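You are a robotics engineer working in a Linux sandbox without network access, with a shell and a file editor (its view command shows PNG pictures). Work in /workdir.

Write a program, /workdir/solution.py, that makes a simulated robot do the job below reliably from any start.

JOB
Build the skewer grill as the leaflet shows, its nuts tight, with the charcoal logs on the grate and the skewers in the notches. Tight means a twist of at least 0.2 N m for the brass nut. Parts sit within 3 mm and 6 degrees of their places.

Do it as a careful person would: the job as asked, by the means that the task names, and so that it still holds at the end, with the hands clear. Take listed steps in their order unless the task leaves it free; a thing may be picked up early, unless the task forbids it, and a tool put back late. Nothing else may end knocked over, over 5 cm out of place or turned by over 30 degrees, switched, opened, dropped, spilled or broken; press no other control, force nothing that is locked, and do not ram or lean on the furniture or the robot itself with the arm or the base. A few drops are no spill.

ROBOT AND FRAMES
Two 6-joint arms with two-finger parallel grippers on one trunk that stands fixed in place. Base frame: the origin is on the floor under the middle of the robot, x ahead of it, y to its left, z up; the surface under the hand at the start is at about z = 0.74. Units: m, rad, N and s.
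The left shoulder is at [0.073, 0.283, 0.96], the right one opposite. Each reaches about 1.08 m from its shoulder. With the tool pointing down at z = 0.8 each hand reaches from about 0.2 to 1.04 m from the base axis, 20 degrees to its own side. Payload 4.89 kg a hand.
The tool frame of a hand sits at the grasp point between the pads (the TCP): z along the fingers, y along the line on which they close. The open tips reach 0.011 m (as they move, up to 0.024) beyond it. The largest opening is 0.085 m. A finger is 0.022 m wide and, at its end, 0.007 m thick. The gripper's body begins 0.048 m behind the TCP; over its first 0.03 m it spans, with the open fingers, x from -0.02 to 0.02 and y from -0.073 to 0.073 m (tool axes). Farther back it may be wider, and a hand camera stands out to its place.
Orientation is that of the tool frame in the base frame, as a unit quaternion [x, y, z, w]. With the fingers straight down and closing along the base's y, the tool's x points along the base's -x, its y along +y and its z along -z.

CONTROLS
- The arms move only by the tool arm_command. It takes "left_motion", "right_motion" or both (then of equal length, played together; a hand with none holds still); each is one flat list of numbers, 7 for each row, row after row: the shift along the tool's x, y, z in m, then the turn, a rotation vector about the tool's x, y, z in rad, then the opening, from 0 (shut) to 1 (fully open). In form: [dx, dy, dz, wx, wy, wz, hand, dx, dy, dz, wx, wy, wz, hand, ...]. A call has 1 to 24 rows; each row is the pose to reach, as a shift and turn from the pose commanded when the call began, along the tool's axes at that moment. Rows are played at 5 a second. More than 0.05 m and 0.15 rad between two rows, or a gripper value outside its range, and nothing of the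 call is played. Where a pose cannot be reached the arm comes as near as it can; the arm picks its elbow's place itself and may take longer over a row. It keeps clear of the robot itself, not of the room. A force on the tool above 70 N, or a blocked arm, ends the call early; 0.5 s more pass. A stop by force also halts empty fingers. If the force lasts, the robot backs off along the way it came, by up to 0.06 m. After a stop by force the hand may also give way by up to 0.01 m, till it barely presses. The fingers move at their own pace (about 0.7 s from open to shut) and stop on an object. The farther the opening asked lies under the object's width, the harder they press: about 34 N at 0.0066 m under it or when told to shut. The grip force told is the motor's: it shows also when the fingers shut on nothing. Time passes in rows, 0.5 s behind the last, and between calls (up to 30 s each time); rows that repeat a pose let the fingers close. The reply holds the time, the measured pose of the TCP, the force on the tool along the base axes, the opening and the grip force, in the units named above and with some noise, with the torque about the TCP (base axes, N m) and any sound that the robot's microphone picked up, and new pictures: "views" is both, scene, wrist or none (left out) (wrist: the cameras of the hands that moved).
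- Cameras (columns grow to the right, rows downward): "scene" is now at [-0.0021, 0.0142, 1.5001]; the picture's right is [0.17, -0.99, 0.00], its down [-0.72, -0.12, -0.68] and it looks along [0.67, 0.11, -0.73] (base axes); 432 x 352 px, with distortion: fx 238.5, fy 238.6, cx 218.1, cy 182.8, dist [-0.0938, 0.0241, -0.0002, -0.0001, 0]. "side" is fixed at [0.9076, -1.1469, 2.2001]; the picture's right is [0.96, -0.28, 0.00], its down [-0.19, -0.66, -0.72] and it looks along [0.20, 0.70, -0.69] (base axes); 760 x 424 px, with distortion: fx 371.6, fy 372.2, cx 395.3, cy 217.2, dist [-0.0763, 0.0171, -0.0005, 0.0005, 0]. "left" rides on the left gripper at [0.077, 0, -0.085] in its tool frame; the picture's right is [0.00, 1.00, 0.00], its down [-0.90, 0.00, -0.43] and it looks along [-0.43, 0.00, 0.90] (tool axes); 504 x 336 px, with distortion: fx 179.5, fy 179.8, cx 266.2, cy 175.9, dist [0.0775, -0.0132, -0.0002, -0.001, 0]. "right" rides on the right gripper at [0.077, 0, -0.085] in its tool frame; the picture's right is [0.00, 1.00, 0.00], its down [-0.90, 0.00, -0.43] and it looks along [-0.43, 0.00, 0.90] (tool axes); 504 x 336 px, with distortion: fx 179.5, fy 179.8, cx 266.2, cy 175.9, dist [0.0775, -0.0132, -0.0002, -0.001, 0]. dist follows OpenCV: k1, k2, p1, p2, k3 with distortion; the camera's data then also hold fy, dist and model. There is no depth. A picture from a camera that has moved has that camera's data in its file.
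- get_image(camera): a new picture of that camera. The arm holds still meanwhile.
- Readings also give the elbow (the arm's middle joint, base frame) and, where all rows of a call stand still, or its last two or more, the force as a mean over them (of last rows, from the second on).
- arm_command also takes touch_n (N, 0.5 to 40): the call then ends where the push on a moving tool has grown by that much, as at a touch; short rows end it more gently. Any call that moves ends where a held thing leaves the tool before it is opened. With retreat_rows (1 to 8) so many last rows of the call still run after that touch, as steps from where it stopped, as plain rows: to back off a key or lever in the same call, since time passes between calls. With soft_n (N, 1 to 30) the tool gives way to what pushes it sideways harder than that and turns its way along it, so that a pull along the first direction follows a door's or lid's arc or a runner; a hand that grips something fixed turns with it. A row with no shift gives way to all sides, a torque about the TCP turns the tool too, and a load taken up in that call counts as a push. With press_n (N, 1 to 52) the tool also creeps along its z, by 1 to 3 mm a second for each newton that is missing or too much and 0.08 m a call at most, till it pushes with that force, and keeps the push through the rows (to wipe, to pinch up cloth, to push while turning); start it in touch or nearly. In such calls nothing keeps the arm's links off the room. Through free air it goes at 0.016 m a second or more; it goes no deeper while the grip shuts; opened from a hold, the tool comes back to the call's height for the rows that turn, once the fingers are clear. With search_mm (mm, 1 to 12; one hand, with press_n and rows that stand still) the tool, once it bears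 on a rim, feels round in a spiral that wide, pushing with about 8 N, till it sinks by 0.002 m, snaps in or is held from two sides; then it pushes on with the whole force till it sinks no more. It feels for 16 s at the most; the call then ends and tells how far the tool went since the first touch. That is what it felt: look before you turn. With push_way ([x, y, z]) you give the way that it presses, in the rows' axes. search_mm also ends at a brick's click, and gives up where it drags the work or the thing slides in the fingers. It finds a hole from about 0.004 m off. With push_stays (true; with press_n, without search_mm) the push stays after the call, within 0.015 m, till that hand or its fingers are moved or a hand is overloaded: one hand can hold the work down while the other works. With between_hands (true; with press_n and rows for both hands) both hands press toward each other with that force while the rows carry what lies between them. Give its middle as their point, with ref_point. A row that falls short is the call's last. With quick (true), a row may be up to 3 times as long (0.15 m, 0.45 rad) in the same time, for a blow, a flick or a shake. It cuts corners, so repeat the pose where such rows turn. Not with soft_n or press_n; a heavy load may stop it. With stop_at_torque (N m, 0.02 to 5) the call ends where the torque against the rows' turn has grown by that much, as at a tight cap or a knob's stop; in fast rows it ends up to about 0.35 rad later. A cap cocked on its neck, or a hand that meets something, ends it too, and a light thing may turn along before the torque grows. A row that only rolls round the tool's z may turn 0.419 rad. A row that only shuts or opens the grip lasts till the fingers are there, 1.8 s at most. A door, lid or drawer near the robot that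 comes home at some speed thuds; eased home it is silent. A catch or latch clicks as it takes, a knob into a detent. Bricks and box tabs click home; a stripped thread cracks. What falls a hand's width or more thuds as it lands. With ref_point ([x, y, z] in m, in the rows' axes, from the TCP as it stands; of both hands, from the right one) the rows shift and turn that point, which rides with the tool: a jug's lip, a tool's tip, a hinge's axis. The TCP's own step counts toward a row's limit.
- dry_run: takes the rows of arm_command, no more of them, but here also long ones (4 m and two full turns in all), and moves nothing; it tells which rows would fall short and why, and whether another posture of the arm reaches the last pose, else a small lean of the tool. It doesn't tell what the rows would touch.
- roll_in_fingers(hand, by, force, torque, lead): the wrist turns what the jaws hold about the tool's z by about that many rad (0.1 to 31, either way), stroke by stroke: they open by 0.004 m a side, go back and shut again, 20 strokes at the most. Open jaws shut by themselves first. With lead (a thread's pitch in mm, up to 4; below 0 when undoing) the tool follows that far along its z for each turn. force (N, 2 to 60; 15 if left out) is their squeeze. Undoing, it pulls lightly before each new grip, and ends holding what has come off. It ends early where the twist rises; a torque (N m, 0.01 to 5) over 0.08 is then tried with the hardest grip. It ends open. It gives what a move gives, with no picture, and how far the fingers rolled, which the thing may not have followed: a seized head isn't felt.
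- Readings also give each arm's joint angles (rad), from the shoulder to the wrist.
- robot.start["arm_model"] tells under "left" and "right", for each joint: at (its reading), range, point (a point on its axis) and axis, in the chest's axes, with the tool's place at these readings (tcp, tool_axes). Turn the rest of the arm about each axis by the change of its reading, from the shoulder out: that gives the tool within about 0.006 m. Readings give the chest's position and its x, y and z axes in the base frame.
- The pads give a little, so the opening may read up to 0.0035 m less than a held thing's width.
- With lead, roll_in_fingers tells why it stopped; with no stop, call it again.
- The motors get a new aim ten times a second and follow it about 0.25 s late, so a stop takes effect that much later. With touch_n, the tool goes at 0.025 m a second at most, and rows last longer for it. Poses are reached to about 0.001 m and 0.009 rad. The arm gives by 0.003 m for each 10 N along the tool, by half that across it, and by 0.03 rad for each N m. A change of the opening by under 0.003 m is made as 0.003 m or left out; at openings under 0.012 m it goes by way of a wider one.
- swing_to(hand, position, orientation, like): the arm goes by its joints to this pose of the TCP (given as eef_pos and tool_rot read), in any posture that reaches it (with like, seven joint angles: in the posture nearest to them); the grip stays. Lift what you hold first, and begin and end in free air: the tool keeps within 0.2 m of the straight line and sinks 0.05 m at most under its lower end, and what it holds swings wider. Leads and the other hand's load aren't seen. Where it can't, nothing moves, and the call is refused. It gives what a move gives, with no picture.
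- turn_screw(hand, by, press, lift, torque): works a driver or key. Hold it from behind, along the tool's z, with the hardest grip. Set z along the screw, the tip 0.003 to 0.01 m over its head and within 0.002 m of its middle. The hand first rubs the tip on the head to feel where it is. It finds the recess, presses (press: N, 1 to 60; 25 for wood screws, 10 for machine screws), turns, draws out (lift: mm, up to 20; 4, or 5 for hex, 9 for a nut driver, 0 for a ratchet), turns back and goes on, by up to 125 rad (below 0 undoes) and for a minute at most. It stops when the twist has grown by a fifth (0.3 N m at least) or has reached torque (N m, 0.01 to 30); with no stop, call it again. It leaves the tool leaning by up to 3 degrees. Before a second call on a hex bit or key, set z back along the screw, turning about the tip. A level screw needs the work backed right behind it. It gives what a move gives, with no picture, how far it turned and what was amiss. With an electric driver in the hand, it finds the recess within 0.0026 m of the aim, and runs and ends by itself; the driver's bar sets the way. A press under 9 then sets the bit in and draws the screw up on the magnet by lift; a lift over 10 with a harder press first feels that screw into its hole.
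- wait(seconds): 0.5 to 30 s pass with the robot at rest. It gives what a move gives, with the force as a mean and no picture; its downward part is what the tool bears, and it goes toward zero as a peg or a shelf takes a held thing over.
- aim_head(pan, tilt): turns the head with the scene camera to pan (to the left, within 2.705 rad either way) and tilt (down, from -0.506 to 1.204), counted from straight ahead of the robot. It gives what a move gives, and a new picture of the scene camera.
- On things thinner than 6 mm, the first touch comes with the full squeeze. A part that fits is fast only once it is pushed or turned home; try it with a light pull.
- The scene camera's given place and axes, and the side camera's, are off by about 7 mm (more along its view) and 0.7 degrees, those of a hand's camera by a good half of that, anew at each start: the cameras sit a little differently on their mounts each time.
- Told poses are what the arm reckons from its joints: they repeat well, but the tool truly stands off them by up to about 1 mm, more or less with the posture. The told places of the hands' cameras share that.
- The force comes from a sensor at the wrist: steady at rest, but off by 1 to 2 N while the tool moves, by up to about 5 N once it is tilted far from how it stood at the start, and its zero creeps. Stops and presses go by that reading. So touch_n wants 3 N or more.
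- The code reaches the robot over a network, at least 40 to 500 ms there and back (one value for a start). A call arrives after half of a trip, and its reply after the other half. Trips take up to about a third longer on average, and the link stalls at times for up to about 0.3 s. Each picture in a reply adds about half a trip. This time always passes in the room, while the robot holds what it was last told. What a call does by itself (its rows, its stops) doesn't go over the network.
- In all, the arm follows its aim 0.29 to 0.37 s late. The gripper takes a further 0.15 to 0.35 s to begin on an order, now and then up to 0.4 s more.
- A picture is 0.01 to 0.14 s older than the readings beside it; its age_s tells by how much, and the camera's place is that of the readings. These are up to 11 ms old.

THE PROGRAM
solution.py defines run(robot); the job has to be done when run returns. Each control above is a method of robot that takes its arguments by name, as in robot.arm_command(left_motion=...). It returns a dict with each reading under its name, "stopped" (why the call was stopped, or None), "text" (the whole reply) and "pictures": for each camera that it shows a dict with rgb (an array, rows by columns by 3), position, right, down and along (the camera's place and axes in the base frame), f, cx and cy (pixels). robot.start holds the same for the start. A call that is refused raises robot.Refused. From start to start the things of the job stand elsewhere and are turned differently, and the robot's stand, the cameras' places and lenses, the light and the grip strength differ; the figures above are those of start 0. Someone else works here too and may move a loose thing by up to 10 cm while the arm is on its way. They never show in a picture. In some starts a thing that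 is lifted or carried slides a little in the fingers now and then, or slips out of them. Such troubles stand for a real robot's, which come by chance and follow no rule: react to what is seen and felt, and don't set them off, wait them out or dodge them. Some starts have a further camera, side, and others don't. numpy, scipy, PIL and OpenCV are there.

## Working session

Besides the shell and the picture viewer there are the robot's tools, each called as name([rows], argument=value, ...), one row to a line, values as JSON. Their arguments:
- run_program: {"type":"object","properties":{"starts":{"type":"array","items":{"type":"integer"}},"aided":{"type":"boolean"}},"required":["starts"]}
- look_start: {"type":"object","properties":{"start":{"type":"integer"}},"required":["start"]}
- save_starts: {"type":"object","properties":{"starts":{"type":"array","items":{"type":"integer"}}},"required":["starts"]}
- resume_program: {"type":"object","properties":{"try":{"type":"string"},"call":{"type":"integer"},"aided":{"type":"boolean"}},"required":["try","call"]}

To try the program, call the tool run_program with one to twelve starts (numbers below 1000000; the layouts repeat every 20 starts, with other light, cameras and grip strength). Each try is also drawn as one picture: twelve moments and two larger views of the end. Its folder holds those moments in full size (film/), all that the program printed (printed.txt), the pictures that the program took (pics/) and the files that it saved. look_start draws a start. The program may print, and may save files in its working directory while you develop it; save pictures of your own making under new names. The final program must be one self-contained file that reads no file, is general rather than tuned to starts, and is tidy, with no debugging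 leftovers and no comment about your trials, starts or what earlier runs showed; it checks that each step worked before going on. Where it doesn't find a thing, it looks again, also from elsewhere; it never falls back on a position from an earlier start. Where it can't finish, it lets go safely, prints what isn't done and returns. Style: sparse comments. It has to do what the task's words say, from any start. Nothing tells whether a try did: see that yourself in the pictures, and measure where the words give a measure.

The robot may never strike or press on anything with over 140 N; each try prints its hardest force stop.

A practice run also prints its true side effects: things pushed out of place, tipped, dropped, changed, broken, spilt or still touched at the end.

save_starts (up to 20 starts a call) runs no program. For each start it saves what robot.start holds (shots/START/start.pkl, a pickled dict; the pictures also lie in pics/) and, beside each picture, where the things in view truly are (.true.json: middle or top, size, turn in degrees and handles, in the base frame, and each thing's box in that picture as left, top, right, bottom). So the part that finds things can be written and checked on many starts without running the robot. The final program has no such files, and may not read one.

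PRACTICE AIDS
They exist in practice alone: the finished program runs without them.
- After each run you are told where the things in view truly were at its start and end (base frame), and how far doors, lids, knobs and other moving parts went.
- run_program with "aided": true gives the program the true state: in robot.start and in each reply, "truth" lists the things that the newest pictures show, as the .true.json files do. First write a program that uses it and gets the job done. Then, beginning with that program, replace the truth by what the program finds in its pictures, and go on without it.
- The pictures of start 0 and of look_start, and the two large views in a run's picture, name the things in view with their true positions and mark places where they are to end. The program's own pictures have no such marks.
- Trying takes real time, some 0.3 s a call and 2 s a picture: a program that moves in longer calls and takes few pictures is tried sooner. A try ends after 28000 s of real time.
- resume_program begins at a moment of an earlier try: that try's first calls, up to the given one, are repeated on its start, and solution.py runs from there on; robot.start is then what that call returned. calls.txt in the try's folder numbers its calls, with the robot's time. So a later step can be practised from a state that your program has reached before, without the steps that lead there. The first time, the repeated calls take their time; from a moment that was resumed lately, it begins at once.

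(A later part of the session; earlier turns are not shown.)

```bash
cd /workdir && ls && wc -l src/*.py && cat src/10_shapes.py src/20_views.py
```

```text
build.py
dev
geo.py
grid.py
leaf.py
mont.py
pics
runs
shots
solution.py
src
start0
up.py
view
  280 src/10_shapes.py
  211 src/20_views.py
  173 src/30_find.py
  151 src/35_hunt.py
  164 src/40_arm.py
  114 src/45_grips.py
  634 src/50_job.py
 1727 total
"""Builds the skewer grill: grate, logs, bricks, rails, nuts and skewers, in the leaflet's order."""
import collections
import functools
import itertools

import cv2
import numpy as np
from scipy.linalg import block_diag
from scipy.spatial import ConvexHull
from scipy.spatial.transform import Rotation

MM = 0.001
TABLE = 0.74
QUARTER = np.pi / 2
X, Y, Z = np.eye(3)


def pose(xyz=(0, 0, 0), yaw=0.0, pitch=0.0, roll=0.0):
    T = np.eye(4)
    T[:3, :3] = Rotation.from_euler('ZYX', [yaw, pitch, roll]).as_matrix()
    T[:3, 3] = xyz
    return T


def inv(T):
    out = np.eye(4)
    out[:3, :3] = T[:3, :3].T
    out[:3, 3] = -T[:3, 3] @ T[:3, :3]
    return out


def apply(T, points):
    return np.asarray(points) @ T[:3, :3].T + T[:3, 3]


def twist(x):
    T = np.eye(4)
    T[:3, :3] = Rotation.from_rotvec(x[3:]).as_matrix()
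    T[:3, 3] = x[:3]
    return T


def untwist(T):
    return np.r_[T[:3, 3], Rotation.from_matrix(T[:3, :3]).as_rotvec()]


def raised(T, dz):
    return pose((0, 0, dz)) @ T


def yaw_of(T):
    return np.arctan2(T[1, 0], T[0, 0])


def wrap(angle, period=2 * np.pi):
    return (angle + period / 2) % period - period / 2


def unit(v):
    return v / (np.linalg.norm(v, axis=-1, keepdims=True) + 1e-12)


def angle_between(a, b):
    return np.arccos(np.clip(a @ b, -1, 1))


def turning(a, b):
    """The shortest turn from one direction to another, as a rotation vector."""
    return unit(np.cross(a, b)) * angle_between(a, b) if a @ b > -0.9999 else np.pi * unit(np.cross(a, (0, 1, 0.01)))


def turn_about(point, rotvec):
    return pose(point) @ twist(np.r_[0, 0, 0, rotvec]) @ pose(-point)


def axes(origin, y, z):
    T = pose(origin)
    T[:3, :3] = np.transpose([np.cross(y, z), y, z])
    return T


# ---------------------------------------------------------------- shapes, in mm

def box(x, y, z):
    return np.array(list(itertools.product(x, y, z)), float)


def prism(radius, ends, sides=16, axis=2, phase=0.0):
    a = phase + np.arange(sides) * 2 * np.pi / sides
    points = np.array([(radius * np.cos(t), radius * np.sin(t), e) for t in a for e in ends])
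    return np.roll(points, axis + 1, axis=1)


def mirrored(solids, x=(1, -1), y=(1, -1)):
    return [s * (a, b, 1) for s in solids for a in x for b in y]


class Shape:
    """A union of convex solids, with points along the edges that a camera can see. A hole is a pose and a radius."""

    def __init__(self, solids, holes=(), step=2.5, useful=lambda points, tangents: True):
        self.solids = [s * MM for s in solids]
        self.hulls = hulls = [ConvexHull(s) for s in self.solids]
        faces = [np.unique(h.equations.round(7), axis=0) for h in hulls]
        most = max(map(len, faces))
        self.planes = np.array([f[np.arange(most) % len(f)] for f in faces])
        self.corners = np.vstack(self.solids)
        self.low, self.high = self.corners.min(0), self.corners.max(0)
        self.middle = (self.low + self.high) / 2
        self.radius = np.linalg.norm(self.corners - self.middle, axis=1).max()
        edges = np.array([e for h in hulls for e in self.edges_of(h, step * MM)])
        p, n1, n2 = edges[:, 0], edges[:, 2], edges[:, 3]
        cos = (n1 * n2).sum(1, keepdims=True)
        for way in (unit(n1 + n2), unit(n1 - n2 * cos) - 0.1 * n2, unit(n2 - n1 * cos) - 0.1 * n1):
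            edges[self.depth(p + 0.2 * MM * way) > 0, 1] = 0
        spokes = [(T @ pose(yaw=t), radius) for T, radius in holes for t in np.arange(16) * np.pi / 8]
        rims = [[apply(T, (radius, 0, 0)) * MM, T[:3, 1], T[:3, 2], T[:3, 2]] for T, radius in spokes]
        smooth = np.r_[cos[:, 0] > 0.8, np.zeros(len(rims), bool)]
        edges = np.concatenate([edges, np.reshape(rims, (-1, 4, 3))])
        keep = edges[:, 1].any(1) & useful(edges[:, 0] / MM, edges[:, 1])
        self.points, self.tangents, self.n1, self.n2 = edges[keep].transpose(1, 0, 2)
        self.smooth = smooth[keep]
        volume = np.array([h.volume for h in hulls])
        random = np.random.default_rng(0)
        self.inner = np.array([random.dirichlet(np.full(len(self.solids[k]), 1.5 / len(self.solids[k]))) @ self.solids[k] * 0.9
                               + self.solids[k].mean(0) * 0.1 for k in random.choice(len(hulls), 150, p=volume / volume.sum())])

    @staticmethod
    def edges_of(hull, step):
        for i, corners in enumerate(hull.simplices):
            for k, j in enumerate(hull.neighbors[i]):
                n1, n2 = hull.equations[i, :3], hull.equations[j, :3]
                if j > i and n1 @ n2 < 0.9999:
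                    a, b = hull.points[np.delete(corners, k)]
                    count = max(1, round(np.linalg.norm(b - a) / step))
                    for t in (np.arange(count) + 0.5) / count:
                        yield a + (b - a) * t, unit(b - a), n1, n2

    def skin(self):
        """Points spread evenly over the surface, their normals, and the area that each stands for."""
        triangles = np.concatenate([h.points[h.simplices] for h in self.hulls])
        normals = np.concatenate([h.equations[:, :3] for h in self.hulls])
        areas = np.cumsum(np.linalg.norm(np.cross(*(triangles[:, 1:] - triangles[:, :1]).transpose(1, 0, 2)), axis=1) / 2)
        chosen = np.searchsorted(areas, (np.arange(240) + 0.5) / 240 * areas[-1])
        points = np.einsum('nk,nkj->nj', np.random.default_rng(0).dirichlet((1, 1, 1), 240), triangles[chosen])
        outside = self.depth(points + 0.2 * MM * normals[chosen]) < 0
        return points[outside], normals[chosen][outside], areas[-1] / 240

    def depth(self, points):
        """How far each point lies inside; below zero for points outside."""
        return -(self.planes[..., :3] @ points.T + self.planes[..., 3:]).max(1).min(0)

    def lowest(self, T):
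        return apply(T, self.corners)[:, 2].min()

    def hides(self, eye, points, margin=0.0):
        planes = self.planes.astype(np.float32)
        rays = (points - eye).astype(np.float32)
        slope = planes[..., :3] @ rays.T
        t = (margin - planes[..., :3] @ eye - planes[..., 3]).astype(np.float32)[..., None] / np.where(slope == 0, 1e-9, slope)
        enter = np.where(slope < 0, t, 0).max(1)
        leave = np.where(slope >= 0, t, 1).min(1)
        return (enter < np.minimum(leave, 1) - 1e-4).any(0)


BOARD, FLOOR, KERB, POST, STUD = 8.0, 29.0, 37.0, 89.0, 106.0
STUD_U, STUD_V = 135.2, 58.0
NOTCHES = (-69, -23, 23, 69)


def frame_shape():
    u0, u1, v0, v1, up = 122.8, 147.5, 45.6, 70.4, (FLOOR, POST)
    corner = [box((u0, u1), (v0, v1), up), prism(3, (POST, STUD)) + (STUD_U, STUD_V, 0),
              box((u0 - 8, u0), (v0, v0 + 2), up), box((u0 - 8, u0), (v1 - 2, v1), up),
              box((u0, u0 + 2), (v0 - 8, v0), up), box((u1 - 2, u1), (v0 - 8, v0), up)]
    side = [box((-4, 4), (v0, v1), up), box((-12, 12), (v0, v0 + 2), up), box((-12, 12), (v1 - 2, v1), up),
            box((-117.5, 117.5), (31, 33.8), (FLOOR, KERB))]
    end = [box((114.6, 117.5), (-31, 31), (FLOOR, KERB))]
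    plate = box((-u1, u1), (-v1, v1), (FLOOR - 4, FLOOR))
    return Shape([plate] + mirrored(corner) + mirrored(side, x=(1,)) + mirrored(end, y=(1,)), step=3)


def grate_shape():
    bars = [box((u - 2.85, u + 2.85), (-24, 24), (10, 18)) for u in np.linspace(-109.65, 109.65, 17)]
    return Shape(mirrored([box((-112.5, 112.5), (24, 29), (0, 18))], x=(1,)) + bars, step=4)


def brick_shape(length):
    corner = np.array([(length / 2 - 1.5 + 1.5 * np.cos(t), 7.5 + 1.5 * np.sin(t), z) for t in np.linspace(0, QUARTER, 4) for z in (0, 60)])
    return Shape([np.vstack(mirrored([corner]))])


def rail_shape():
    fin = (-2.05, 2.05)
    teeth = [(-92, -86.5, -77.5, -71.5)] + [(u - 20.5, u - 14.5, u + 14.5, u + 20.5) for u in (-46, 0, 46)] + [(71.5, 77.5, 86.5, 92)]
    solids = [np.vstack([box((a, d), fin, (12,)), box((b, c), fin, (22,))]) for a, b, c, d in teeth]
    solids += [box((-148, 148), (-11, 11), (0, 5)), box((-92, 92), fin, (5, 12))]
    return Shape(solids, holes=[(pose((s * STUD_U, 0, 5)), 3.9) for s in (1, -1)])


def skewer_shape():
    """The point lies toward +x. The food turns and squashes, so only its edges across the stick count."""
    def turned(*rings):
        return np.vstack([prism(radius, ends, 12, 0) for radius, ends in rings]) + (0, 0, 11)

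    meat = [turned((6.5, (u - 10, u + 10)), (9.8, (u - 8.5, u + 8.5)), (11, (u - 5, u + 5))) for u in (-28.5, 0, 28.5)]
    pepper = [turned((9.8, (u - 3, u + 3)), (11, (u - 1.5, u + 1.5))) for u in (-14.25, 14.25)]
    return Shape([turned((2, (-100, 88)), (0.4, (100,)))] + meat + pepper,
                 useful=lambda p, t: (abs(p[:, 0]) > 40) | (abs(t[:, 0]) < 0.1) & (np.hypot(p[:, 1], p[:, 2] - 11) < 10))


def log_shape():
    return Shape([prism(16.1, (-30, 30), 6, 0) + (0, 0, 14)], holes=[(pose((30 * s, 0, 14), pitch=s * QUARTER), 4.9) for s in (1, -1)])


def nut_shape():
    return Shape([prism(12.5, (3.5, 14.2), 24), prism(7, (0, 3.5), 16)], holes=[(pose((0, 0, 14.2)), 3.35), (pose(pitch=np.pi), 3.35)])


SHAPES = {
    'leaflet': Shape([np.vstack([box((-210, 210), (0, 1), (5,)), box((-210, 210), (152, 153), (268,))])], step=10),
    'board': Shape([box((-113, 113), (-113, 113), (0, BOARD))], step=6),
    'frame': frame_shape(),
    'grate': grate_shape(),
    'log': log_shape(),
    'long brick': brick_shape(116),
    'short brick': brick_shape(89),
    'rail': rail_shape(),
    'nut': nut_shape(),
    'skewer': skewer_shape(),
}


def fan(first, second, count, arc=2 * np.pi):
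    return [first * np.cos(a) + second * np.sin(a) for a in np.arange(count) * arc / count]


# How a part can lie: which of its directions point up, how many regrips that is from upright,
# and from what tilt it settles there by itself.
BRICK_RESTS = [((Z, -Z), 0, 0), ((X, -X), 1, 0), ((Y, -Y), 2, 0)]
RESTS = {
    'grate': [((Z,), 0, 0.85), ((X, -X, Y, -Y), 1, 0), ((-Z,), 2, 0)],
    'log': [(fan(Z, Y, 6), 0, 0.3), ((X, -X), 1, 0)],
    'long brick': BRICK_RESTS,
    'short brick': BRICK_RESTS,
    'rail': [((Z,), 0, 0.9), ([s * Y * np.sin(2.06) + Z * np.cos(2.06) for s in (1, -1)], 1, 0)],
    'nut': [((Z,), 0, 0.4), (fan(X, Y, 24), 1, 0), ((-Z,), 2, 0)],
    'skewer': [(fan(Z, Y, 72), 0, 0.3)],
}


class Thing:
    def __init__(self, kind, T):
        self.kind, self.shape, self.T = kind, SHAPES[kind], T

    @property
    def middle(self):
        return apply(self.T, self.shape.middle)

    @property
    def bottom(self):
        return self.shape.lowest(self.T)

    @property
    def top(self):
        return apply(self.T, self.shape.corners)[:, 2].max()

    @property
    def upright(self):
        return self.T[2, 2] > np.cos(0.04)

    def footprint(self):
        corners = apply(self.T, box(*zip(self.shape.low, self.shape.high)))
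        return cv2.convexHull(corners[:, :2].astype(np.float32))[:, 0]

    def right_axes(self):
        """Of the axes that describe the same solid, takes the most upright."""
        up = max(RESTS[self.kind][0][0], key=lambda up: up @ self.T[2, :3])
        self.T = self.T @ turn_about(self.shape.middle, turning(Z, up))


# ---------------------------------------------------------------- the gripper, in its tool frame

STROKE = 0.0852


def tip_reach(opening):
    return 0.011 + np.sqrt(0.0575 ** 2 - (opening / 2 - 0.0057) ** 2) - 0.044


def finger_solids(opening):
    h, tip = opening / 2 / MM, tip_reach(opening) / MM
    pad = box((-11, 11), (h, h + 7), (tip - 38, tip))
    back = np.vstack([box((-11, 11), (h + 2, h + 7.5), (tip - 4,)), box((-13.5, 13.5), (h + 2, h + 12.5), (tip - 12, tip - 44))])
    link = np.vstack([box((-20, 20), (h + 4, h + 14), (tip - 38,)), box((-20, 20), (h - 2, h + 33), (tip - 50,)),
                      box((-20, 20), (5, 73), (-90,)), box((-14, 14), (64 + h / 5,), (-70,))])
    return mirrored([pad, back, link], x=(1,))


PALM = [box((-30, 30), (-38, 38), (-95, -56)), prism(39, (-200, -90), 12)]
HOUSINGS = [box((63, 99), (-21, 21), (-124, -80)), box((-60, -30), (-25, 25), (-130, -78))]


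# ---------------------------------------------------------------- pictures

class Camera:
    """A hand camera: its told place on the tool, and how it truly sits against that."""

    def __init__(self, mount):
        self.mount, self.error = mount, np.eye(4)
        self.blue = None


class View:
    def __init__(self, camera, picture, tool, opening):
        self.camera, self.tool, self.opening = camera, tool, opening
        self.told = tool @ camera.mount
        self.rgb = np.asarray(picture['rgb'], np.uint8)
        self.focal = np.array([picture['f'], picture.get('fy', picture['f'])])
        self.centre = np.array([picture['cx'], picture['cy']])
        self.dist = np.asarray(picture.get('dist', np.zeros(5)), float)
        self.size = np.array(self.rgb.shape[1::-1])
        self.free = np.zeros(self.rgb.shape[:2], np.uint8)
        self.free[3:-3, 3:-3] = 1
        for solid in finger_solids(opening) + PALM[:1]:
            outline = self.outline(apply(tool, solid * MM))
            cv2.fillConvexPoly(self.free, outline, 0)
            cv2.polylines(self.free, [outline], True, 0, 7)

    @property
    def T(self):
        return self.told @ self.camera.error

    def project(self, points):
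        c = apply(inv(self.T), points)
        xy = c[..., :2] / np.maximum(c[..., 2:], 1e-3)
        x, y, r2 = xy[..., 0], xy[..., 1], (xy ** 2).sum(-1)
        k1, k2, p1, p2, k3 = self.dist
        r2 = np.minimum(r2, 3.5)
        gain = 1 + r2 * (k1 + r2 * (k2 + r2 * k3))
        near = r2 < 3.5
        bent = np.stack([x * gain + near * (2 * p1 * x * y + p2 * (r2 + 2 * x * x)),
                         y * gain + near * (2 * p2 * x * y + p1 * (r2 + 2 * y * y))], -1)
        return np.clip(bent * self.focal + self.centre, -5000, 5000)

    def outline(self, corners):
        steps = np.linspace(0, 1, 5)[:, None, None, None]
        points = (corners[:, None] * steps + corners[None] * (1 - steps)).reshape(-1, 3)
        points = points[apply(inv(self.T), points)[:, 2] > 0.004]
        if len(points) < 3:
            return np.full((1, 1, 2), -100, np.int32)
        return cv2.convexHull(self.project(points).round().astype(np.int32))

    def shows(self, pixels):
        at = np.clip(pixels.round().astype(int), 0, self.size - 1)
        return self.free[at[..., 1], at[..., 0]] > 0


@functools.lru_cache(12)
def gradient_of(view):
    image = cv2.GaussianBlur(np.sqrt(view.rgb.astype(np.float32) + 25), (0, 0), 0.6)
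    return [cv2.Sobel(image, -1, *d, ksize=3, scale=1 / 8) for d in ((1, 0), (0, 1))]


def camera_pose(picture):
    u, _, v = np.linalg.svd(np.array([picture['right'], picture['down'], picture['along']], float).T)
    T = pose(picture['position'])
    T[:3, :3] = u @ v
    return T


def sample(image, pixels, how=cv2.INTER_LINEAR):
    pixels = pixels.astype(np.float32)
    return cv2.remap(image, pixels[..., 0], pixels[..., 1], how, borderMode=cv2.BORDER_REPLICATE)


def hidden_from(eye, points, things, own=None):
    hidden, rays = np.zeros(len(points), bool), points - eye
    for thing in things:
        to = thing.middle - eye
        along = np.clip(rays @ to / (rays ** 2).sum(1), 0, 1)
        close = ~hidden & (np.linalg.norm(rays * along[:, None] - to, axis=1) < thing.shape.radius + 0.004)
        if close.any():
            back = inv(thing.T)
            hidden[close] = thing.shape.hides(apply(back, eye), apply(back, points[close]), -0.1 * MM if thing is own else 0.3 * MM)
    return hidden


def unhidden(view, points, things, own=None):
    seen = view.shows(view.project(points))
    seen[seen] = ~hidden_from(view.T[:3, 3], points[seen], things, own)
    return seen


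# ---------------------------------------------------------------- fitting shapes to the edges in pictures

def leeway(x=0.01, y=0.01, z=0.01, roll=1e-5, pitch=1e-5, yaw=1e-5, about=np.eye(4)):
    """How far a fit may shift a thing (mm) and turn it, by axes given in its own: an information matrix."""
    S = block_diag(about[:3, :3], about[:3, :3]) * (x * MM, y * MM, z * MM, roll, pitch, yaw)
    S[:3, 3:] = np.cross(about[:3, 3], S[3:, 3:].T).T
    return np.linalg.inv(S @ S.T)


def level_leeway(thing, z=0.01):
    return leeway(50, 50, z, yaw=1, about=inv(thing.T) @ pose(thing.middle))


ON_TABLE = leeway(50, 50, yaw=1)
ON_MOUNT = leeway(6, 6, 8, 0.01, 0.01, 0.01)

# How far from the model's edges the picture is searched, round by round: pixels.
FINE, ROUGH, WIDE = (3, 3, 2, 2, 1.5, 1, 1, 1), (5, 4, 3, 2, 2, 1.5, 1, 1), (8, 6, 5, 4, 3, 3, 2, 2, 1.5, 1, 1, 1)


class Edges:
    """The edge points of one thing that one view should show."""

    def __init__(self, thing, view, gradient, others):
        self.thing, self.view, self.gradient = thing, view, gradient
        shape = thing.shape
        toward = apply(inv(thing.T), view.T[:3, 3]) - shape.points
        f1, f2 = (shape.n1 * toward).sum(1) > 0, (shape.n2 * toward).sum(1) > 0
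        index = np.flatnonzero((f1 != f2) | (f1 & f2 & ~shape.smooth))
        index = index[unhidden(view, apply(thing.T, shape.points[index]), others, thing)]
        self.points, self.tangents, self.rim = shape.points[index], shape.tangents[index], (f1 != f2)[index]

    def measure(self, reach):
        T = self.thing.T
        return nearest_edges(self.view, self.gradient, apply(T, self.points), self.tangents @ T[:3, :3].T, reach)


def nearest_edges(view, gradient, points, tangents, reach):
    """Per point: its place, pixels per metre of shift, pixels to the edge found, and a weight."""
    at = view.project(points)
    J = (view.project(points[:, None] + np.eye(3) * 1e-5) - at[:, None]) / 1e-5
    tangent = np.einsum('nij,ni->nj', J, tangents)
    normal = unit(tangent)[:, ::-1] * (1, -1)
    steps = np.arange(-2 * reach - 1, 2 * reach + 1.1, 0.5)
    pixels = at[:, None] + normal[:, None] * steps[:, None]
    strength = across(gradient, pixels, normal[:, None])
    a, b, c = strength[:, :-2], strength[:, 1:-1], strength[:, 2:]
    score = (b >= a) * (b > c) * np.sqrt(b) * np.exp(-0.5 * (steps[1:-1] / reach) ** 2) * view.shows(pixels[:, 1:-1])
    best = np.arange(len(at)), score.argmax(1)
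    a, b, c = a[best], b[best], c[best]
    offset = steps[1:-1][best[1]] + 0.25 * (a - c) / np.minimum(a - 2 * b + c, -1e-6)
    weight = (score[best] > 0) * b ** 2 / (b ** 2 + 0.6 ** 2) * np.minimum(np.linalg.norm(tangent, axis=1) * 0.0025, 1.5)
    return points, np.einsum('nij,nj->ni', J, normal), offset * (weight > 0), weight


def across(gradient, pixels, normal):
    gx, gy = (sample(g, pixels, cv2.INTER_CUBIC) for g in gradient)
    return np.linalg.norm(gx * normal[..., :1] + gy * normal[..., 1:], axis=-1)


def fit(things, views, others=(), slack=ON_TABLE, reaches=FINE, cameras=(), riders=()):
    """Moves the things, and the cameras named, till their edges lie on those of the pictures. Riders go with the first thing."""
    movers = [*things, *cameras]
    began = [t.T for t in things]
    seats = {rider: inv(things[0].T) @ rider.T for rider in riders}
    prior = block_diag(*[slack] * len(things), *[ON_MOUNT] * len(cameras))
    scene = [*things] + [t for t in others if t not in things]
    gradients = [gradient_of(v) for v in views]
    for turn, reach in enumerate(reaches):
        if turn % 4 == 0:
            sets = [Edges(t, v, g, scene) for t in (*things, *riders) for v, g in zip(views, gradients)]
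            sets = [e for e in sets if len(e.points) > 3]
        rows = []
        for e in sets:
            points, g, offset, weight = e.measure(reach)
            weight = weight * np.where(e.rim, 1, 0.5) * np.where(points[:, 2] < TABLE + 0.002, 0.3, 1)
            mover = things[0] if e.thing in seats else e.thing
            blocks = [(mover, mover.T, 1)] + [(e.view.camera, e.view.T, -1)] * (e.view.camera in cameras)
            J = np.hstack([s * np.hstack([g @ T[:3, :3], np.cross(points - T[:3, 3], g) @ T[:3, :3]]) for _, T, s in blocks])
            rows.append((np.concatenate([6 * movers.index(m) + np.arange(6) for m, _, _ in blocks]), J, offset, weight))
        drift = np.concatenate([untwist(inv(T) @ t.T) for t, T in zip(things, began)] + [untwist(c.error) for c in cameras])
        step = np.zeros(len(prior))
        for _ in range(4):
            H, b = prior.copy(), -prior @ drift
            for index, J, offset, weight in rows:
                w = weight / (1 + ((offset - J @ step[index]) / (0.4 * reach)) ** 2)
                H[np.ix_(index, index)] += (J.T * w) @ J
                b[index] += (J.T * w) @ offset
            step = np.linalg.solve(H, b)
        for mover, x in zip(movers, step.reshape(-1, 6)):
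            if mover in things:
                mover.T = mover.T @ twist(x)
            else:
                mover.error = mover.error @ twist(x)
        for rider, seat in seats.items():
            rider.T = things[0].T @ seat
```

```bash
cd /workdir && cat src/30_find.py src/35_hunt.py
```

```text
# ---------------------------------------------------------------- finding things by colour

BLUE, DARK, GREY, BEIGE, RED, MEAT, BRASS, GREEN, UNSEEN = range(9)

# Class, then mean and spread of ln(R/G), ln(G/B) and ln(brightness), all counted from the table's colour.
COLOURS = [(BLUE, (0.0, 0.0, -0.2), (0.055, 0.05, 0.5)), (DARK, (0.2, 0.15, -0.95), (0.05, 0.05, 0.3)),
           (GREY, (0.22, 0.21, 0.15), (0.05, 0.05, 0.35)), (BEIGE, (0.31, 0.4, 0.0), (0.05, 0.055, 0.45)),
           (BEIGE, (0.23, 0.32, 0.45), (0.05, 0.045, 0.12)), (RED, (0.72, 0.43, -0.3), (0.08, 0.07, 0.5)),
           (MEAT, (0.5, 0.53, 0.0), (0.07, 0.07, 0.4)), (BRASS, (0.38, 0.9, 0.0), (0.08, 0.17, 0.5)),
           (GREEN, (0.05, 0.65, -0.3), (0.1, 0.2, 0.5))]

# Classes of a thing's colour, height of the plan in which it is looked for, and its length and width there.
LOOKS = {'frame': ((DARK,), 28, 295, 141), 'grate': ((DARK, GREY, BEIGE), 12, 225, 58), 'log': ((DARK,), 20, 60, 28),
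         'long brick': ((BEIGE,), 57, 116, 18), 'short brick': ((RED,), 57, 89, 18), 'rail': ((GREY, DARK), 5, 296, 22),
         'nut': ((BRASS,), 12, 22, 22), 'skewer': ((MEAT, GREEN), 20, 78, 22), 'leaflet': ((GREY,), 5, 420, 40),
         'board': ((GREY, BEIGE, MEAT, GREEN), 8, 226, 226)}
# The evidence from which a thing counts as found, where that isn't 0.5.
SURE = {'leaflet': 0.4, 'frame': 0.4, 'board': 0.4, 'long brick': 0.65, 'short brick': 0.6, 'grate': 0.55, 'rail': 0.55}
CELL = 2.5 * MM
WORKTOP = (0.2, 1.25, -0.85, 0.9)


def labels(view):
    if not hasattr(view, 'labels'):
        image = cv2.GaussianBlur(view.rgb.astype(np.float32), (0, 0), 0.7) + 8
        bluish = (image[..., 2] > 1.12 * image[..., 0]) & (image[..., 1] > 1.06 * image[..., 0]) & (image[..., 2] > 80) & (view.free > 0)
        if bluish.mean() > 0.08 or view.camera.blue is None:
            view.camera.blue = np.median(image[bluish], axis=0) if bluish.any() else np.array([115, 140, 170])
        r, g, b = np.log(image / view.camera.blue).astype(np.float32).transpose(2, 0, 1)
        features = np.stack([r - g, g - b, (r + g + b) / 3], -1)
        cost = [(((features - np.float32(mean)) / np.float32(spread)) ** 2).sum(-1) for _, mean, spread in COLOURS]
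        view.labels = np.array([c[0] for c in COLOURS], np.uint8)[np.argmin(cost, axis=0)]
        view.labels[view.free == 0] = UNSEEN
    return view.labels


def plan_view(views, classes, z, area):
    """For each cell of a level plane, the share of the views that show these classes there."""
    x0, x1, y0, y1 = area
    rows, cols = int((x1 - x0) / CELL / 4) + 1, int((y1 - y0) / CELL / 4) + 1
    i, j = np.mgrid[:rows, :cols] * 4 + 1.5
    points = np.stack([x0 + i * CELL, y0 + j * CELL, np.full(i.shape, z)], -1)
    value, trust = np.zeros(9, np.float32), np.full(9, 0.5, np.float32)
    value[list(classes)] = trust[list(classes)] = trust[BLUE] = 1
    trust[UNSEEN] = 0
    total, weight = 0, 0.02
    for view in views:
        pixels, steep = (cv2.resize(a.astype(np.float32), None, fx=4, fy=4)
                         for a in (view.project(points), unit(view.T[:3, 3] - points)[..., 2] ** 3))
        seen = sample(labels(view), pixels, cv2.INTER_NEAREST)
        total, weight = total + value[seen] * steep, weight + trust[seen] * steep
    return total / weight


def table_outline(views):
    blue = cv2.morphologyEx((plan_view(views, (BLUE,), TABLE, WORKTOP) > 0.6).astype(np.uint8), cv2.MORPH_OPEN, np.ones((9, 9)))
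    _, parts, stats, _ = cv2.connectedComponentsWithStats(blue)
    cells = np.argwhere(np.isin(parts, 1 + np.flatnonzero(stats[1:, 4] > 0.2 * stats[1:, 4].max(initial=0))))
    return (cv2.boxPoints(cv2.minAreaRect(cells.astype(np.float32))) * CELL + WORKTOP[::2]).astype(np.float32)


def proposals(kind, views, area, count, allowed):
    """The likeliest places of an upright thing on the table: rectangles of its colour with none around them."""
    classes, height, length, width = LOOKS[kind]
    plan = plan_view(views, classes, TABLE + height * MM, area)
    a, b = length * MM / CELL / 2, width * MM / CELL / 2
    size = int(np.hypot(a, b)) + 7
    i, j = np.mgrid[-size:size + 1, -size:size + 1]
    best, turn = np.full(plan.shape, -1, np.float32), np.zeros(plan.shape)
    for yaw in np.arange(0, np.pi * (2 if kind == 'leaflet' else 1), min(0.25, 2.5 / a)):
        u, v = i * np.cos(yaw) + j * np.sin(yaw), j * np.cos(yaw) - i * np.sin(yaw)
        out = np.maximum(abs(u) - a, abs(v) - b)
        inside, ring = out < -0.3, (out > 0.8) & (out < 5)
        sides, ends = ring & (abs(u) < a) & ((v < 0) | (kind != 'leaflet')), ring & (abs(v) < b)
        kernel = inside / inside.sum() - 0.7 * sides / sides.sum() - 0.3 * ends / ends.sum()
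        score = cv2.filter2D(plan, -1, kernel.astype(np.float32), borderType=cv2.BORDER_CONSTANT)
        turn[score > best] = yaw
        best = np.maximum(best, score)
    found = []
    i, j = np.indices(best.shape)
    best[~allowed(np.stack([area[0] + i * CELL, area[2] + j * CELL], -1))] = -1
    for _ in range(count):
        at = np.unravel_index(best.argmax(), best.shape)
        if best[at] < 0.25:
            break
        yaw = turn[at]
        T = pose((area[0] + at[0] * CELL, area[2] + at[1] * CELL, TABLE), yaw)
        found.append(Thing(kind, T @ pose((0, -0.02 * (kind == 'leaflet'), 0))))
        u, v = (i - at[0]) * np.cos(yaw) + (j - at[1]) * np.sin(yaw), (j - at[1]) * np.cos(yaw) - (i - at[0]) * np.sin(yaw)
        best[(abs(u) < 1.6 * a) & (abs(v) < 1.6 * b)] = -1
    return found


def within(outline, xy, margin=0.0):
    """Whether points lie inside a convex outline, by at least the margin."""
    inward = unit(np.roll(outline, -1, 0) - outline)[:, ::-1] * (-1, 1)
    inward *= np.sign(inward[0] @ (outline.mean(0) - outline[0]))
    return (xy @ inward.T - (outline * inward).sum(1)).min(-1) > margin


def evidence(things, views, others):
    """How well the pictures bear things out where they are believed to be: 0 to 1, or None if they are out of sight."""
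    colours, edges = [], []
    for view, thing in itertools.product(views, things):
        rest, classes, eye = [t for t in others if t is not thing], LOOKS[thing.kind][0], view.T[:3, 3]
        points = apply(thing.T, thing.shape.inner)
        points = points[unhidden(view, points, rest)]
        e = Edges(thing, view, gradient_of(view), rest + [thing])
        if len(points) > 10 and e.rim.sum() > 5:
            colours.append(np.isin(sample(labels(view), view.project(points)[None], cv2.INTER_NEAREST)[0], classes))
            points, _, offset, weight = e.measure(1.5)
            alike = hidden_from(eye, points + 0.2 * unit(points - eye), [t for t in rest if LOOKS[t.kind][0] == classes])
            edges.append(np.maximum((abs(offset) < 1.2) & (weight > 0.15), 0.5 * alike)[e.rim])
    return min(1, 0.15 + np.concatenate(colours).mean()) * np.concatenate(edges).mean() if colours else None


def settle(thing, views, others, slack, reaches=FINE):
    fit([thing], views, others, slack, reaches)
    return evidence([thing], views, others)


def nearest_views(views, thing):
    return sorted(views, key=lambda v: np.linalg.norm(v.T[:3, 3] - thing.middle))[:10]


def guesses(kind, count, views, known, table, area=WORKTOP):
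    """Rough places on the table or the board where things of a kind seem to lie, apart from those known."""
    def allowed(xy):
        free = within(table, xy, 0.06 if kind in ('leaflet', 'board') else 0.003)
        for thing in known:
            if thing.kind != 'board' or kind == 'board':
                free &= ~within(thing.footprint(), xy, -0.12 if (thing.kind, kind) == ('leaflet', 'board') else -0.005)
        return free

    found = proposals(kind, views, area, count, allowed)
    for thing, board in itertools.product(found, [t for t in known if t.kind == 'board']):
        thing.T = raised(thing.T, BOARD * MM * within(board.footprint(), thing.middle[:2]))
    return found


def confirmed(found, count, views, known, table):
    """The best of the guesses that the pictures bear out."""
    scores = {t: settle(t, nearest_views(views, t), known, ON_TABLE, ROUGH) or 0 for t in found}
    note('    confirmed', [(t.kind, *(t.middle * 1000).round().astype(int).tolist(), round(float(s), 2)) for t, s in scores.items() if s > 0.3])  #DBG
    kept = []
    for thing in sorted(found, key=lambda t: -scores[t]):
        if (scores[thing] > SURE.get(thing.kind, 0.5) and within(table, thing.middle[:2])
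                and not any(within(t.footprint(), thing.middle[:2], -0.003) for t in kept)):
            kept.append(thing)
    return kept[:count]


def find_point(skewer, views, others):
    """Turns a skewer's axes end for end where the pictures show that its stick tapers at the other end."""
    along, aside = np.meshgrid(np.r_[77:87, 94:102], np.arange(-6, 6.1, 0.5))
    tapers = {1: [], -1: []}
    for view, end in itertools.product(views, tapers):
        points = apply(skewer.T, np.stack([end * along, aside, np.full(along.shape, 11)], -1) * MM)
        if unhidden(view, points[::12, ::17].reshape(-1, 3), [t for t in others if t is not skewer]).all():
            red, _, blue = sample(view.rgb, view.project(points)).astype(float).transpose(2, 0, 1)
            wood = (red - blue) - (red - blue)[[0, -1]].mean(0)
            shaft, tip = wood[:, :10].sum(), wood[:, 10:].sum()
            if shaft > 1000:
                tapers[end].append((np.clip(tip / shaft, 0, 1), np.linalg.norm(view.T[:3, 3] - points[0, 0]) ** -2))
    ahead, behind = (np.average([BLUNTNESS] + [t for t, _ in seen], weights=[0.1] + [w for _, w in seen]) for seen in tapers.values())
    note('    point', ahead, behind, len(tapers[1]), len(tapers[-1]))  #DBG
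    if ahead > behind:
        skewer.T = skewer.T @ pose(yaw=np.pi)


BLUNTNESS = 0.5


# ---------------------------------------------------------------- finding a part that may lie any way up

TONES = {'table': {BLUE: 1}, 'frame': {DARK: 0.95, GREEN: 0.05}, 'board': {GREY: 0.95, BEIGE: 0.1}, 'log': {DARK: 1},
         'grate': {GREY: 0.45, BEIGE: 0.5, DARK: 0.05, GREEN: 0.02}, 'long brick': {BEIGE: 1}, 'short brick': {RED: 1},
         'rail': {GREY: 0.85, DARK: 0.12, BEIGE: 0.03}, 'nut': {BRASS: 0.75, GREEN: 0.15, BEIGE: 0.08},
         'skewer': {MEAT: 0.5, BEIGE: 0.25, GREEN: 0.1, BRASS: 0.05}}
# Rolls about a part's length that leave its outline much the same.
LIKENESSES = {'grate': (0, np.pi), 'nut': (0, np.pi), 'log': (0, np.pi / 6), 'rail': np.arange(6) * np.pi / 3}
FOCAL, CENTRE = 120, np.array([170, 115])
RAYS = np.stack([*np.meshgrid(*(np.arange(-c, c + 1) / FOCAL for c in CENTRE)), np.ones(2 * CENTRE[::-1] + 1)], -1).astype(np.float32)


def tones(kind):
    """How likely each class of colour is on a kind of thing; anything may show on unknown ground."""
    return np.array([0.03 + TONES[kind].get(tone, 0) if kind in TONES else 1 for tone in range(UNSEEN + 1)], np.float32)


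class Surprise:
    """A view without its distortion: where its colours speak for a kind of part rather than for the things known."""

    def __init__(self, view, kind, known, table):
        self.T = view.T
        self.depth, behind = self.render(known, table)
        seen = sample(labels(view), view.project(apply(self.T, RAYS)), cv2.INTER_NEAREST)
        expected = np.array([tones(k) for k in [t.kind for t in known] + ['table', None]])[behind, seen]
        gain = np.clip(np.log(tones(kind)[seen] / cv2.dilate(expected, np.ones((3, 3)))) / 2.5, -1, 1) * (seen != UNSEEN)
        self.gain = cv2.GaussianBlur(gain, (0, 0), 0.7)

    def render(self, known, table):
        """The depth along each ray, and the number of the thing that it meets."""
        world = RAYS @ self.T[:3, :3].T
        depth = (TABLE - self.T[2, 3]) / np.minimum(world[..., 2], -0.05)
        behind = np.where(within(table, self.T[:2, 3] + world[..., :2] * depth[..., None], 0.015), len(known), -1)
        for number, thing in enumerate(known):
            T = inv(self.T) @ thing.T
            for solid, planes in zip(thing.shape.solids, thing.shape.planes):
                corners = apply(T, solid)
                pixels = corners[:, :2] / np.maximum(corners[:, 2:], 0.01) * FOCAL + CENTRE
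                (x0, y0), (x1, y1) = np.clip([pixels.min(0), pixels.max(0) + 2], 0, 2 * CENTRE + 1).astype(int)
                planes = (planes @ inv(T)).astype(np.float32)
                slope = RAYS[y0:y1, x0:x1] @ planes[:, :3].T
                t = -planes[:, 3] / np.where(slope == 0, 1e-9, slope)
                enter, leave = np.where(slope < 0, t, 0).max(-1), np.where(slope >= 0, t, 9).min(-1)
                hit = enter < np.minimum(leave, depth[y0:y1, x0:x1])
                depth[y0:y1, x0:x1][hit], behind[y0:y1, x0:x1][hit] = enter[hit], number
        return depth, behind

    def at(self, points):
        """For points in the camera's axes: the gain, and whether a known thing hides them."""
        z = np.maximum(points[..., 2], 0.02)
        x, y = (np.clip(points[..., k] / z * FOCAL + CENTRE[k] + 0.5, 0, 2 * CENTRE[k]).astype(np.int32) for k in (0, 1))
        hidden = z > self.depth[y, x] + 0.002
        return self.gain[y, x] * ~hidden, hidden

    def sources(self, count, random):
        """Points along the rays that the known things leave unexplained."""
        odds = np.maximum(self.gain.ravel().astype(float) - 0.15, 1e-9)
        rays = random.choice(len(odds), count, p=odds / odds.sum())
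        depth = self.depth.ravel()[rays] - 0.16 * random.random(count) ** 2
        return apply(self.T, RAYS.reshape(-1, 3)[rays] * depth[:, None])


def worth(shape, poses, surprises):
    """How much of what is unexplained a shape would explain in each pose: 1 at best, for one that shows its mean outline."""
    points, normals, area = (np.float32(a) for a in shape.skin)
    total, buried, ideal = 0, True, 0
    for surprise in surprises:
        T = (inv(surprise.T) @ poses).astype(np.float32)
        seen = points @ T[:, :3, :3].transpose(0, 2, 1) + T[:, None, :3, 3]
        facing = -np.einsum('nij,ni->nj', T[:, :3, :3], T[:, :3, 3]) @ normals.T - (points * normals).sum(1)
        gain, hidden = surprise.at(seen)
        total = total + (gain * np.maximum(facing, 0) / np.maximum(seen[..., 2], 0.05) ** 3).mean(1)
        buried = buried & hidden
        ideal += 0.25 / (surprise.T[2, 3] - TABLE) ** 2
    return total / ideal - 0.5 * buried.mean(1)


def swarm(kind, surprises, allowed):
    """Rough poses of a stray part: random tries, of which the best are shaken ever more gently."""
    shape, random = SHAPES[kind], np.random.default_rng(0)
    spots = np.vstack([surprise.sources(8000, random) for surprise in surprises])
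    spots = spots[allowed(spots[:, :2])]
    spots = spots[np.argsort(-sum(s.at(apply(inv(s.T), spots))[0] for s in surprises))[:1 + len(spots) // 4]]
    if not len(spots):
        return []
    count = 8000
    ups = [group[random.integers(len(group))] for group, _, _ in RESTS[kind] for _ in range(12)]
    turns = (Rotation.from_rotvec(random.normal(size=(count, 3)) * random.choice((0.02, 0.25, 0.8), (count, 1)) * (1, 1, 0))
             * Rotation.from_rotvec(random.random((count, 1)) * 2 * np.pi * Z)
             * Rotation.from_rotvec(random.choice([turning(up, Z) for up in ups], count)))
    poses = np.tile(np.eye(4), (count, 1, 1))
    poses[:, :3, :3], poses[:, :3, 3] = turns.as_matrix(), random.choice(spots, count) - turns.apply(random.choice(shape.inner, count))
    levers = np.array([np.hypot(*np.delete(shape.high - shape.middle, k)) for k in range(3)])

    def rated(poses):
        return np.concatenate([worth(shape, poses[k:k + 1000], surprises) for k in range(0, len(poses), 1000)])

    scores = rated(poses)
    for kept, step in zip(np.geomspace(250, 30, 30).astype(int), np.geomspace(0.012, 0.001, 30)):
        best = np.argsort(-scores)[:kept]
        shake = random.normal(size=(kept, 12, 6)) * step * random.choice((0, 0.4, 1.3), (kept, 12, 6))
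        shake[:, 0] = 0
        moves = np.tile(np.eye(4), (kept, 12, 1, 1))
        moves[..., :3, :3] = Rotation.from_rotvec((shake[..., 3:] / levers).reshape(-1, 3)).as_matrix().reshape(kept, 12, 3, 3)
        moves[..., :3, 3] = shake[..., :3] + shape.middle - moves[..., :3, :3] @ shape.middle
        tries = poses[best, None] @ moves
        scores = rated(tries.reshape(-1, 4, 4)).reshape(kept, 12)
        poses, scores = tries[np.arange(kept), scores.argmax(1)], scores.max(1)
    distinct = []
    for T in poses[np.argsort(-scores)]:
        if all(shape.depth(apply(inv(other) @ T, shape.corners)).min() < -0.005 for other in distinct):
            distinct.append(T)
    return distinct[:4]


def at_rest(part):
    """The part in each of the ways of lying level that are near its pose."""
    for ups, _, _ in RESTS[part.kind]:
        up = max((part.T[:3, :3] @ up for up in ups), key=lambda up: up[2])
        if up[2] > np.cos(0.6):
            yield Thing(part.kind, turn_about(part.middle, turning(up, Z)) @ part.T)


def hunt(kind, views, known, table, allowed):
    """The stray part of a kind that the pictures show best, or None."""
    surprises = [Surprise(view, kind, known, table) for view in views]
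    shape, found = SHAPES[kind], []
    boards = [t for t in known if t.kind == 'board']

    def rate(part, slack, bonus):
        shown = settle(part, nearest_views(views, part), known, slack, ROUGH) or 0
        gain = worth(shape, part.T[None], surprises)[0]
        gap = min(clearance(shape, part.T, known), part.bottom - TABLE)
        part.right_axes()
        found.append((shown + gain + bonus - min(0.5, 40 * max(0, abs(gap) - 0.001)), shown, gain, part))

    for rough, roll in itertools.product(swarm(kind, surprises, allowed), LIKENESSES.get(kind, (0,))):
        part = Thing(kind, rough @ turn_about(shape.middle, roll * X))
        rate(part, leeway(10, 10, 10, 0.3, 0.3, 0.3, pose(shape.middle)), 0)
        for level in at_rest(part):
            ground = TABLE + BOARD * MM * any(within(t.footprint(), level.middle[:2]) for t in boards)
            if level.bottom < ground + 0.012:
                level.T = raised(level.T, ground - level.bottom)
                rate(level, level_leeway(level), 0.08)
            else:
                rate(level, level_leeway(level, 10), 0.04)
    found.sort(key=lambda entry: -entry[0])
    for score, shown, gain, part in found[:3]: note('    hunt', kind, part.middle * 1000, 'up', part.T[2, :3] * 100, 'yaw', np.degrees(yaw_of(part.T)), score, shown, gain)  #DBG
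    return next((part for score, shown, gain, part in found if shown > 0.45 and gain > 0.05 and score > 0.65 and allowed(part.middle[:2])), None)
```

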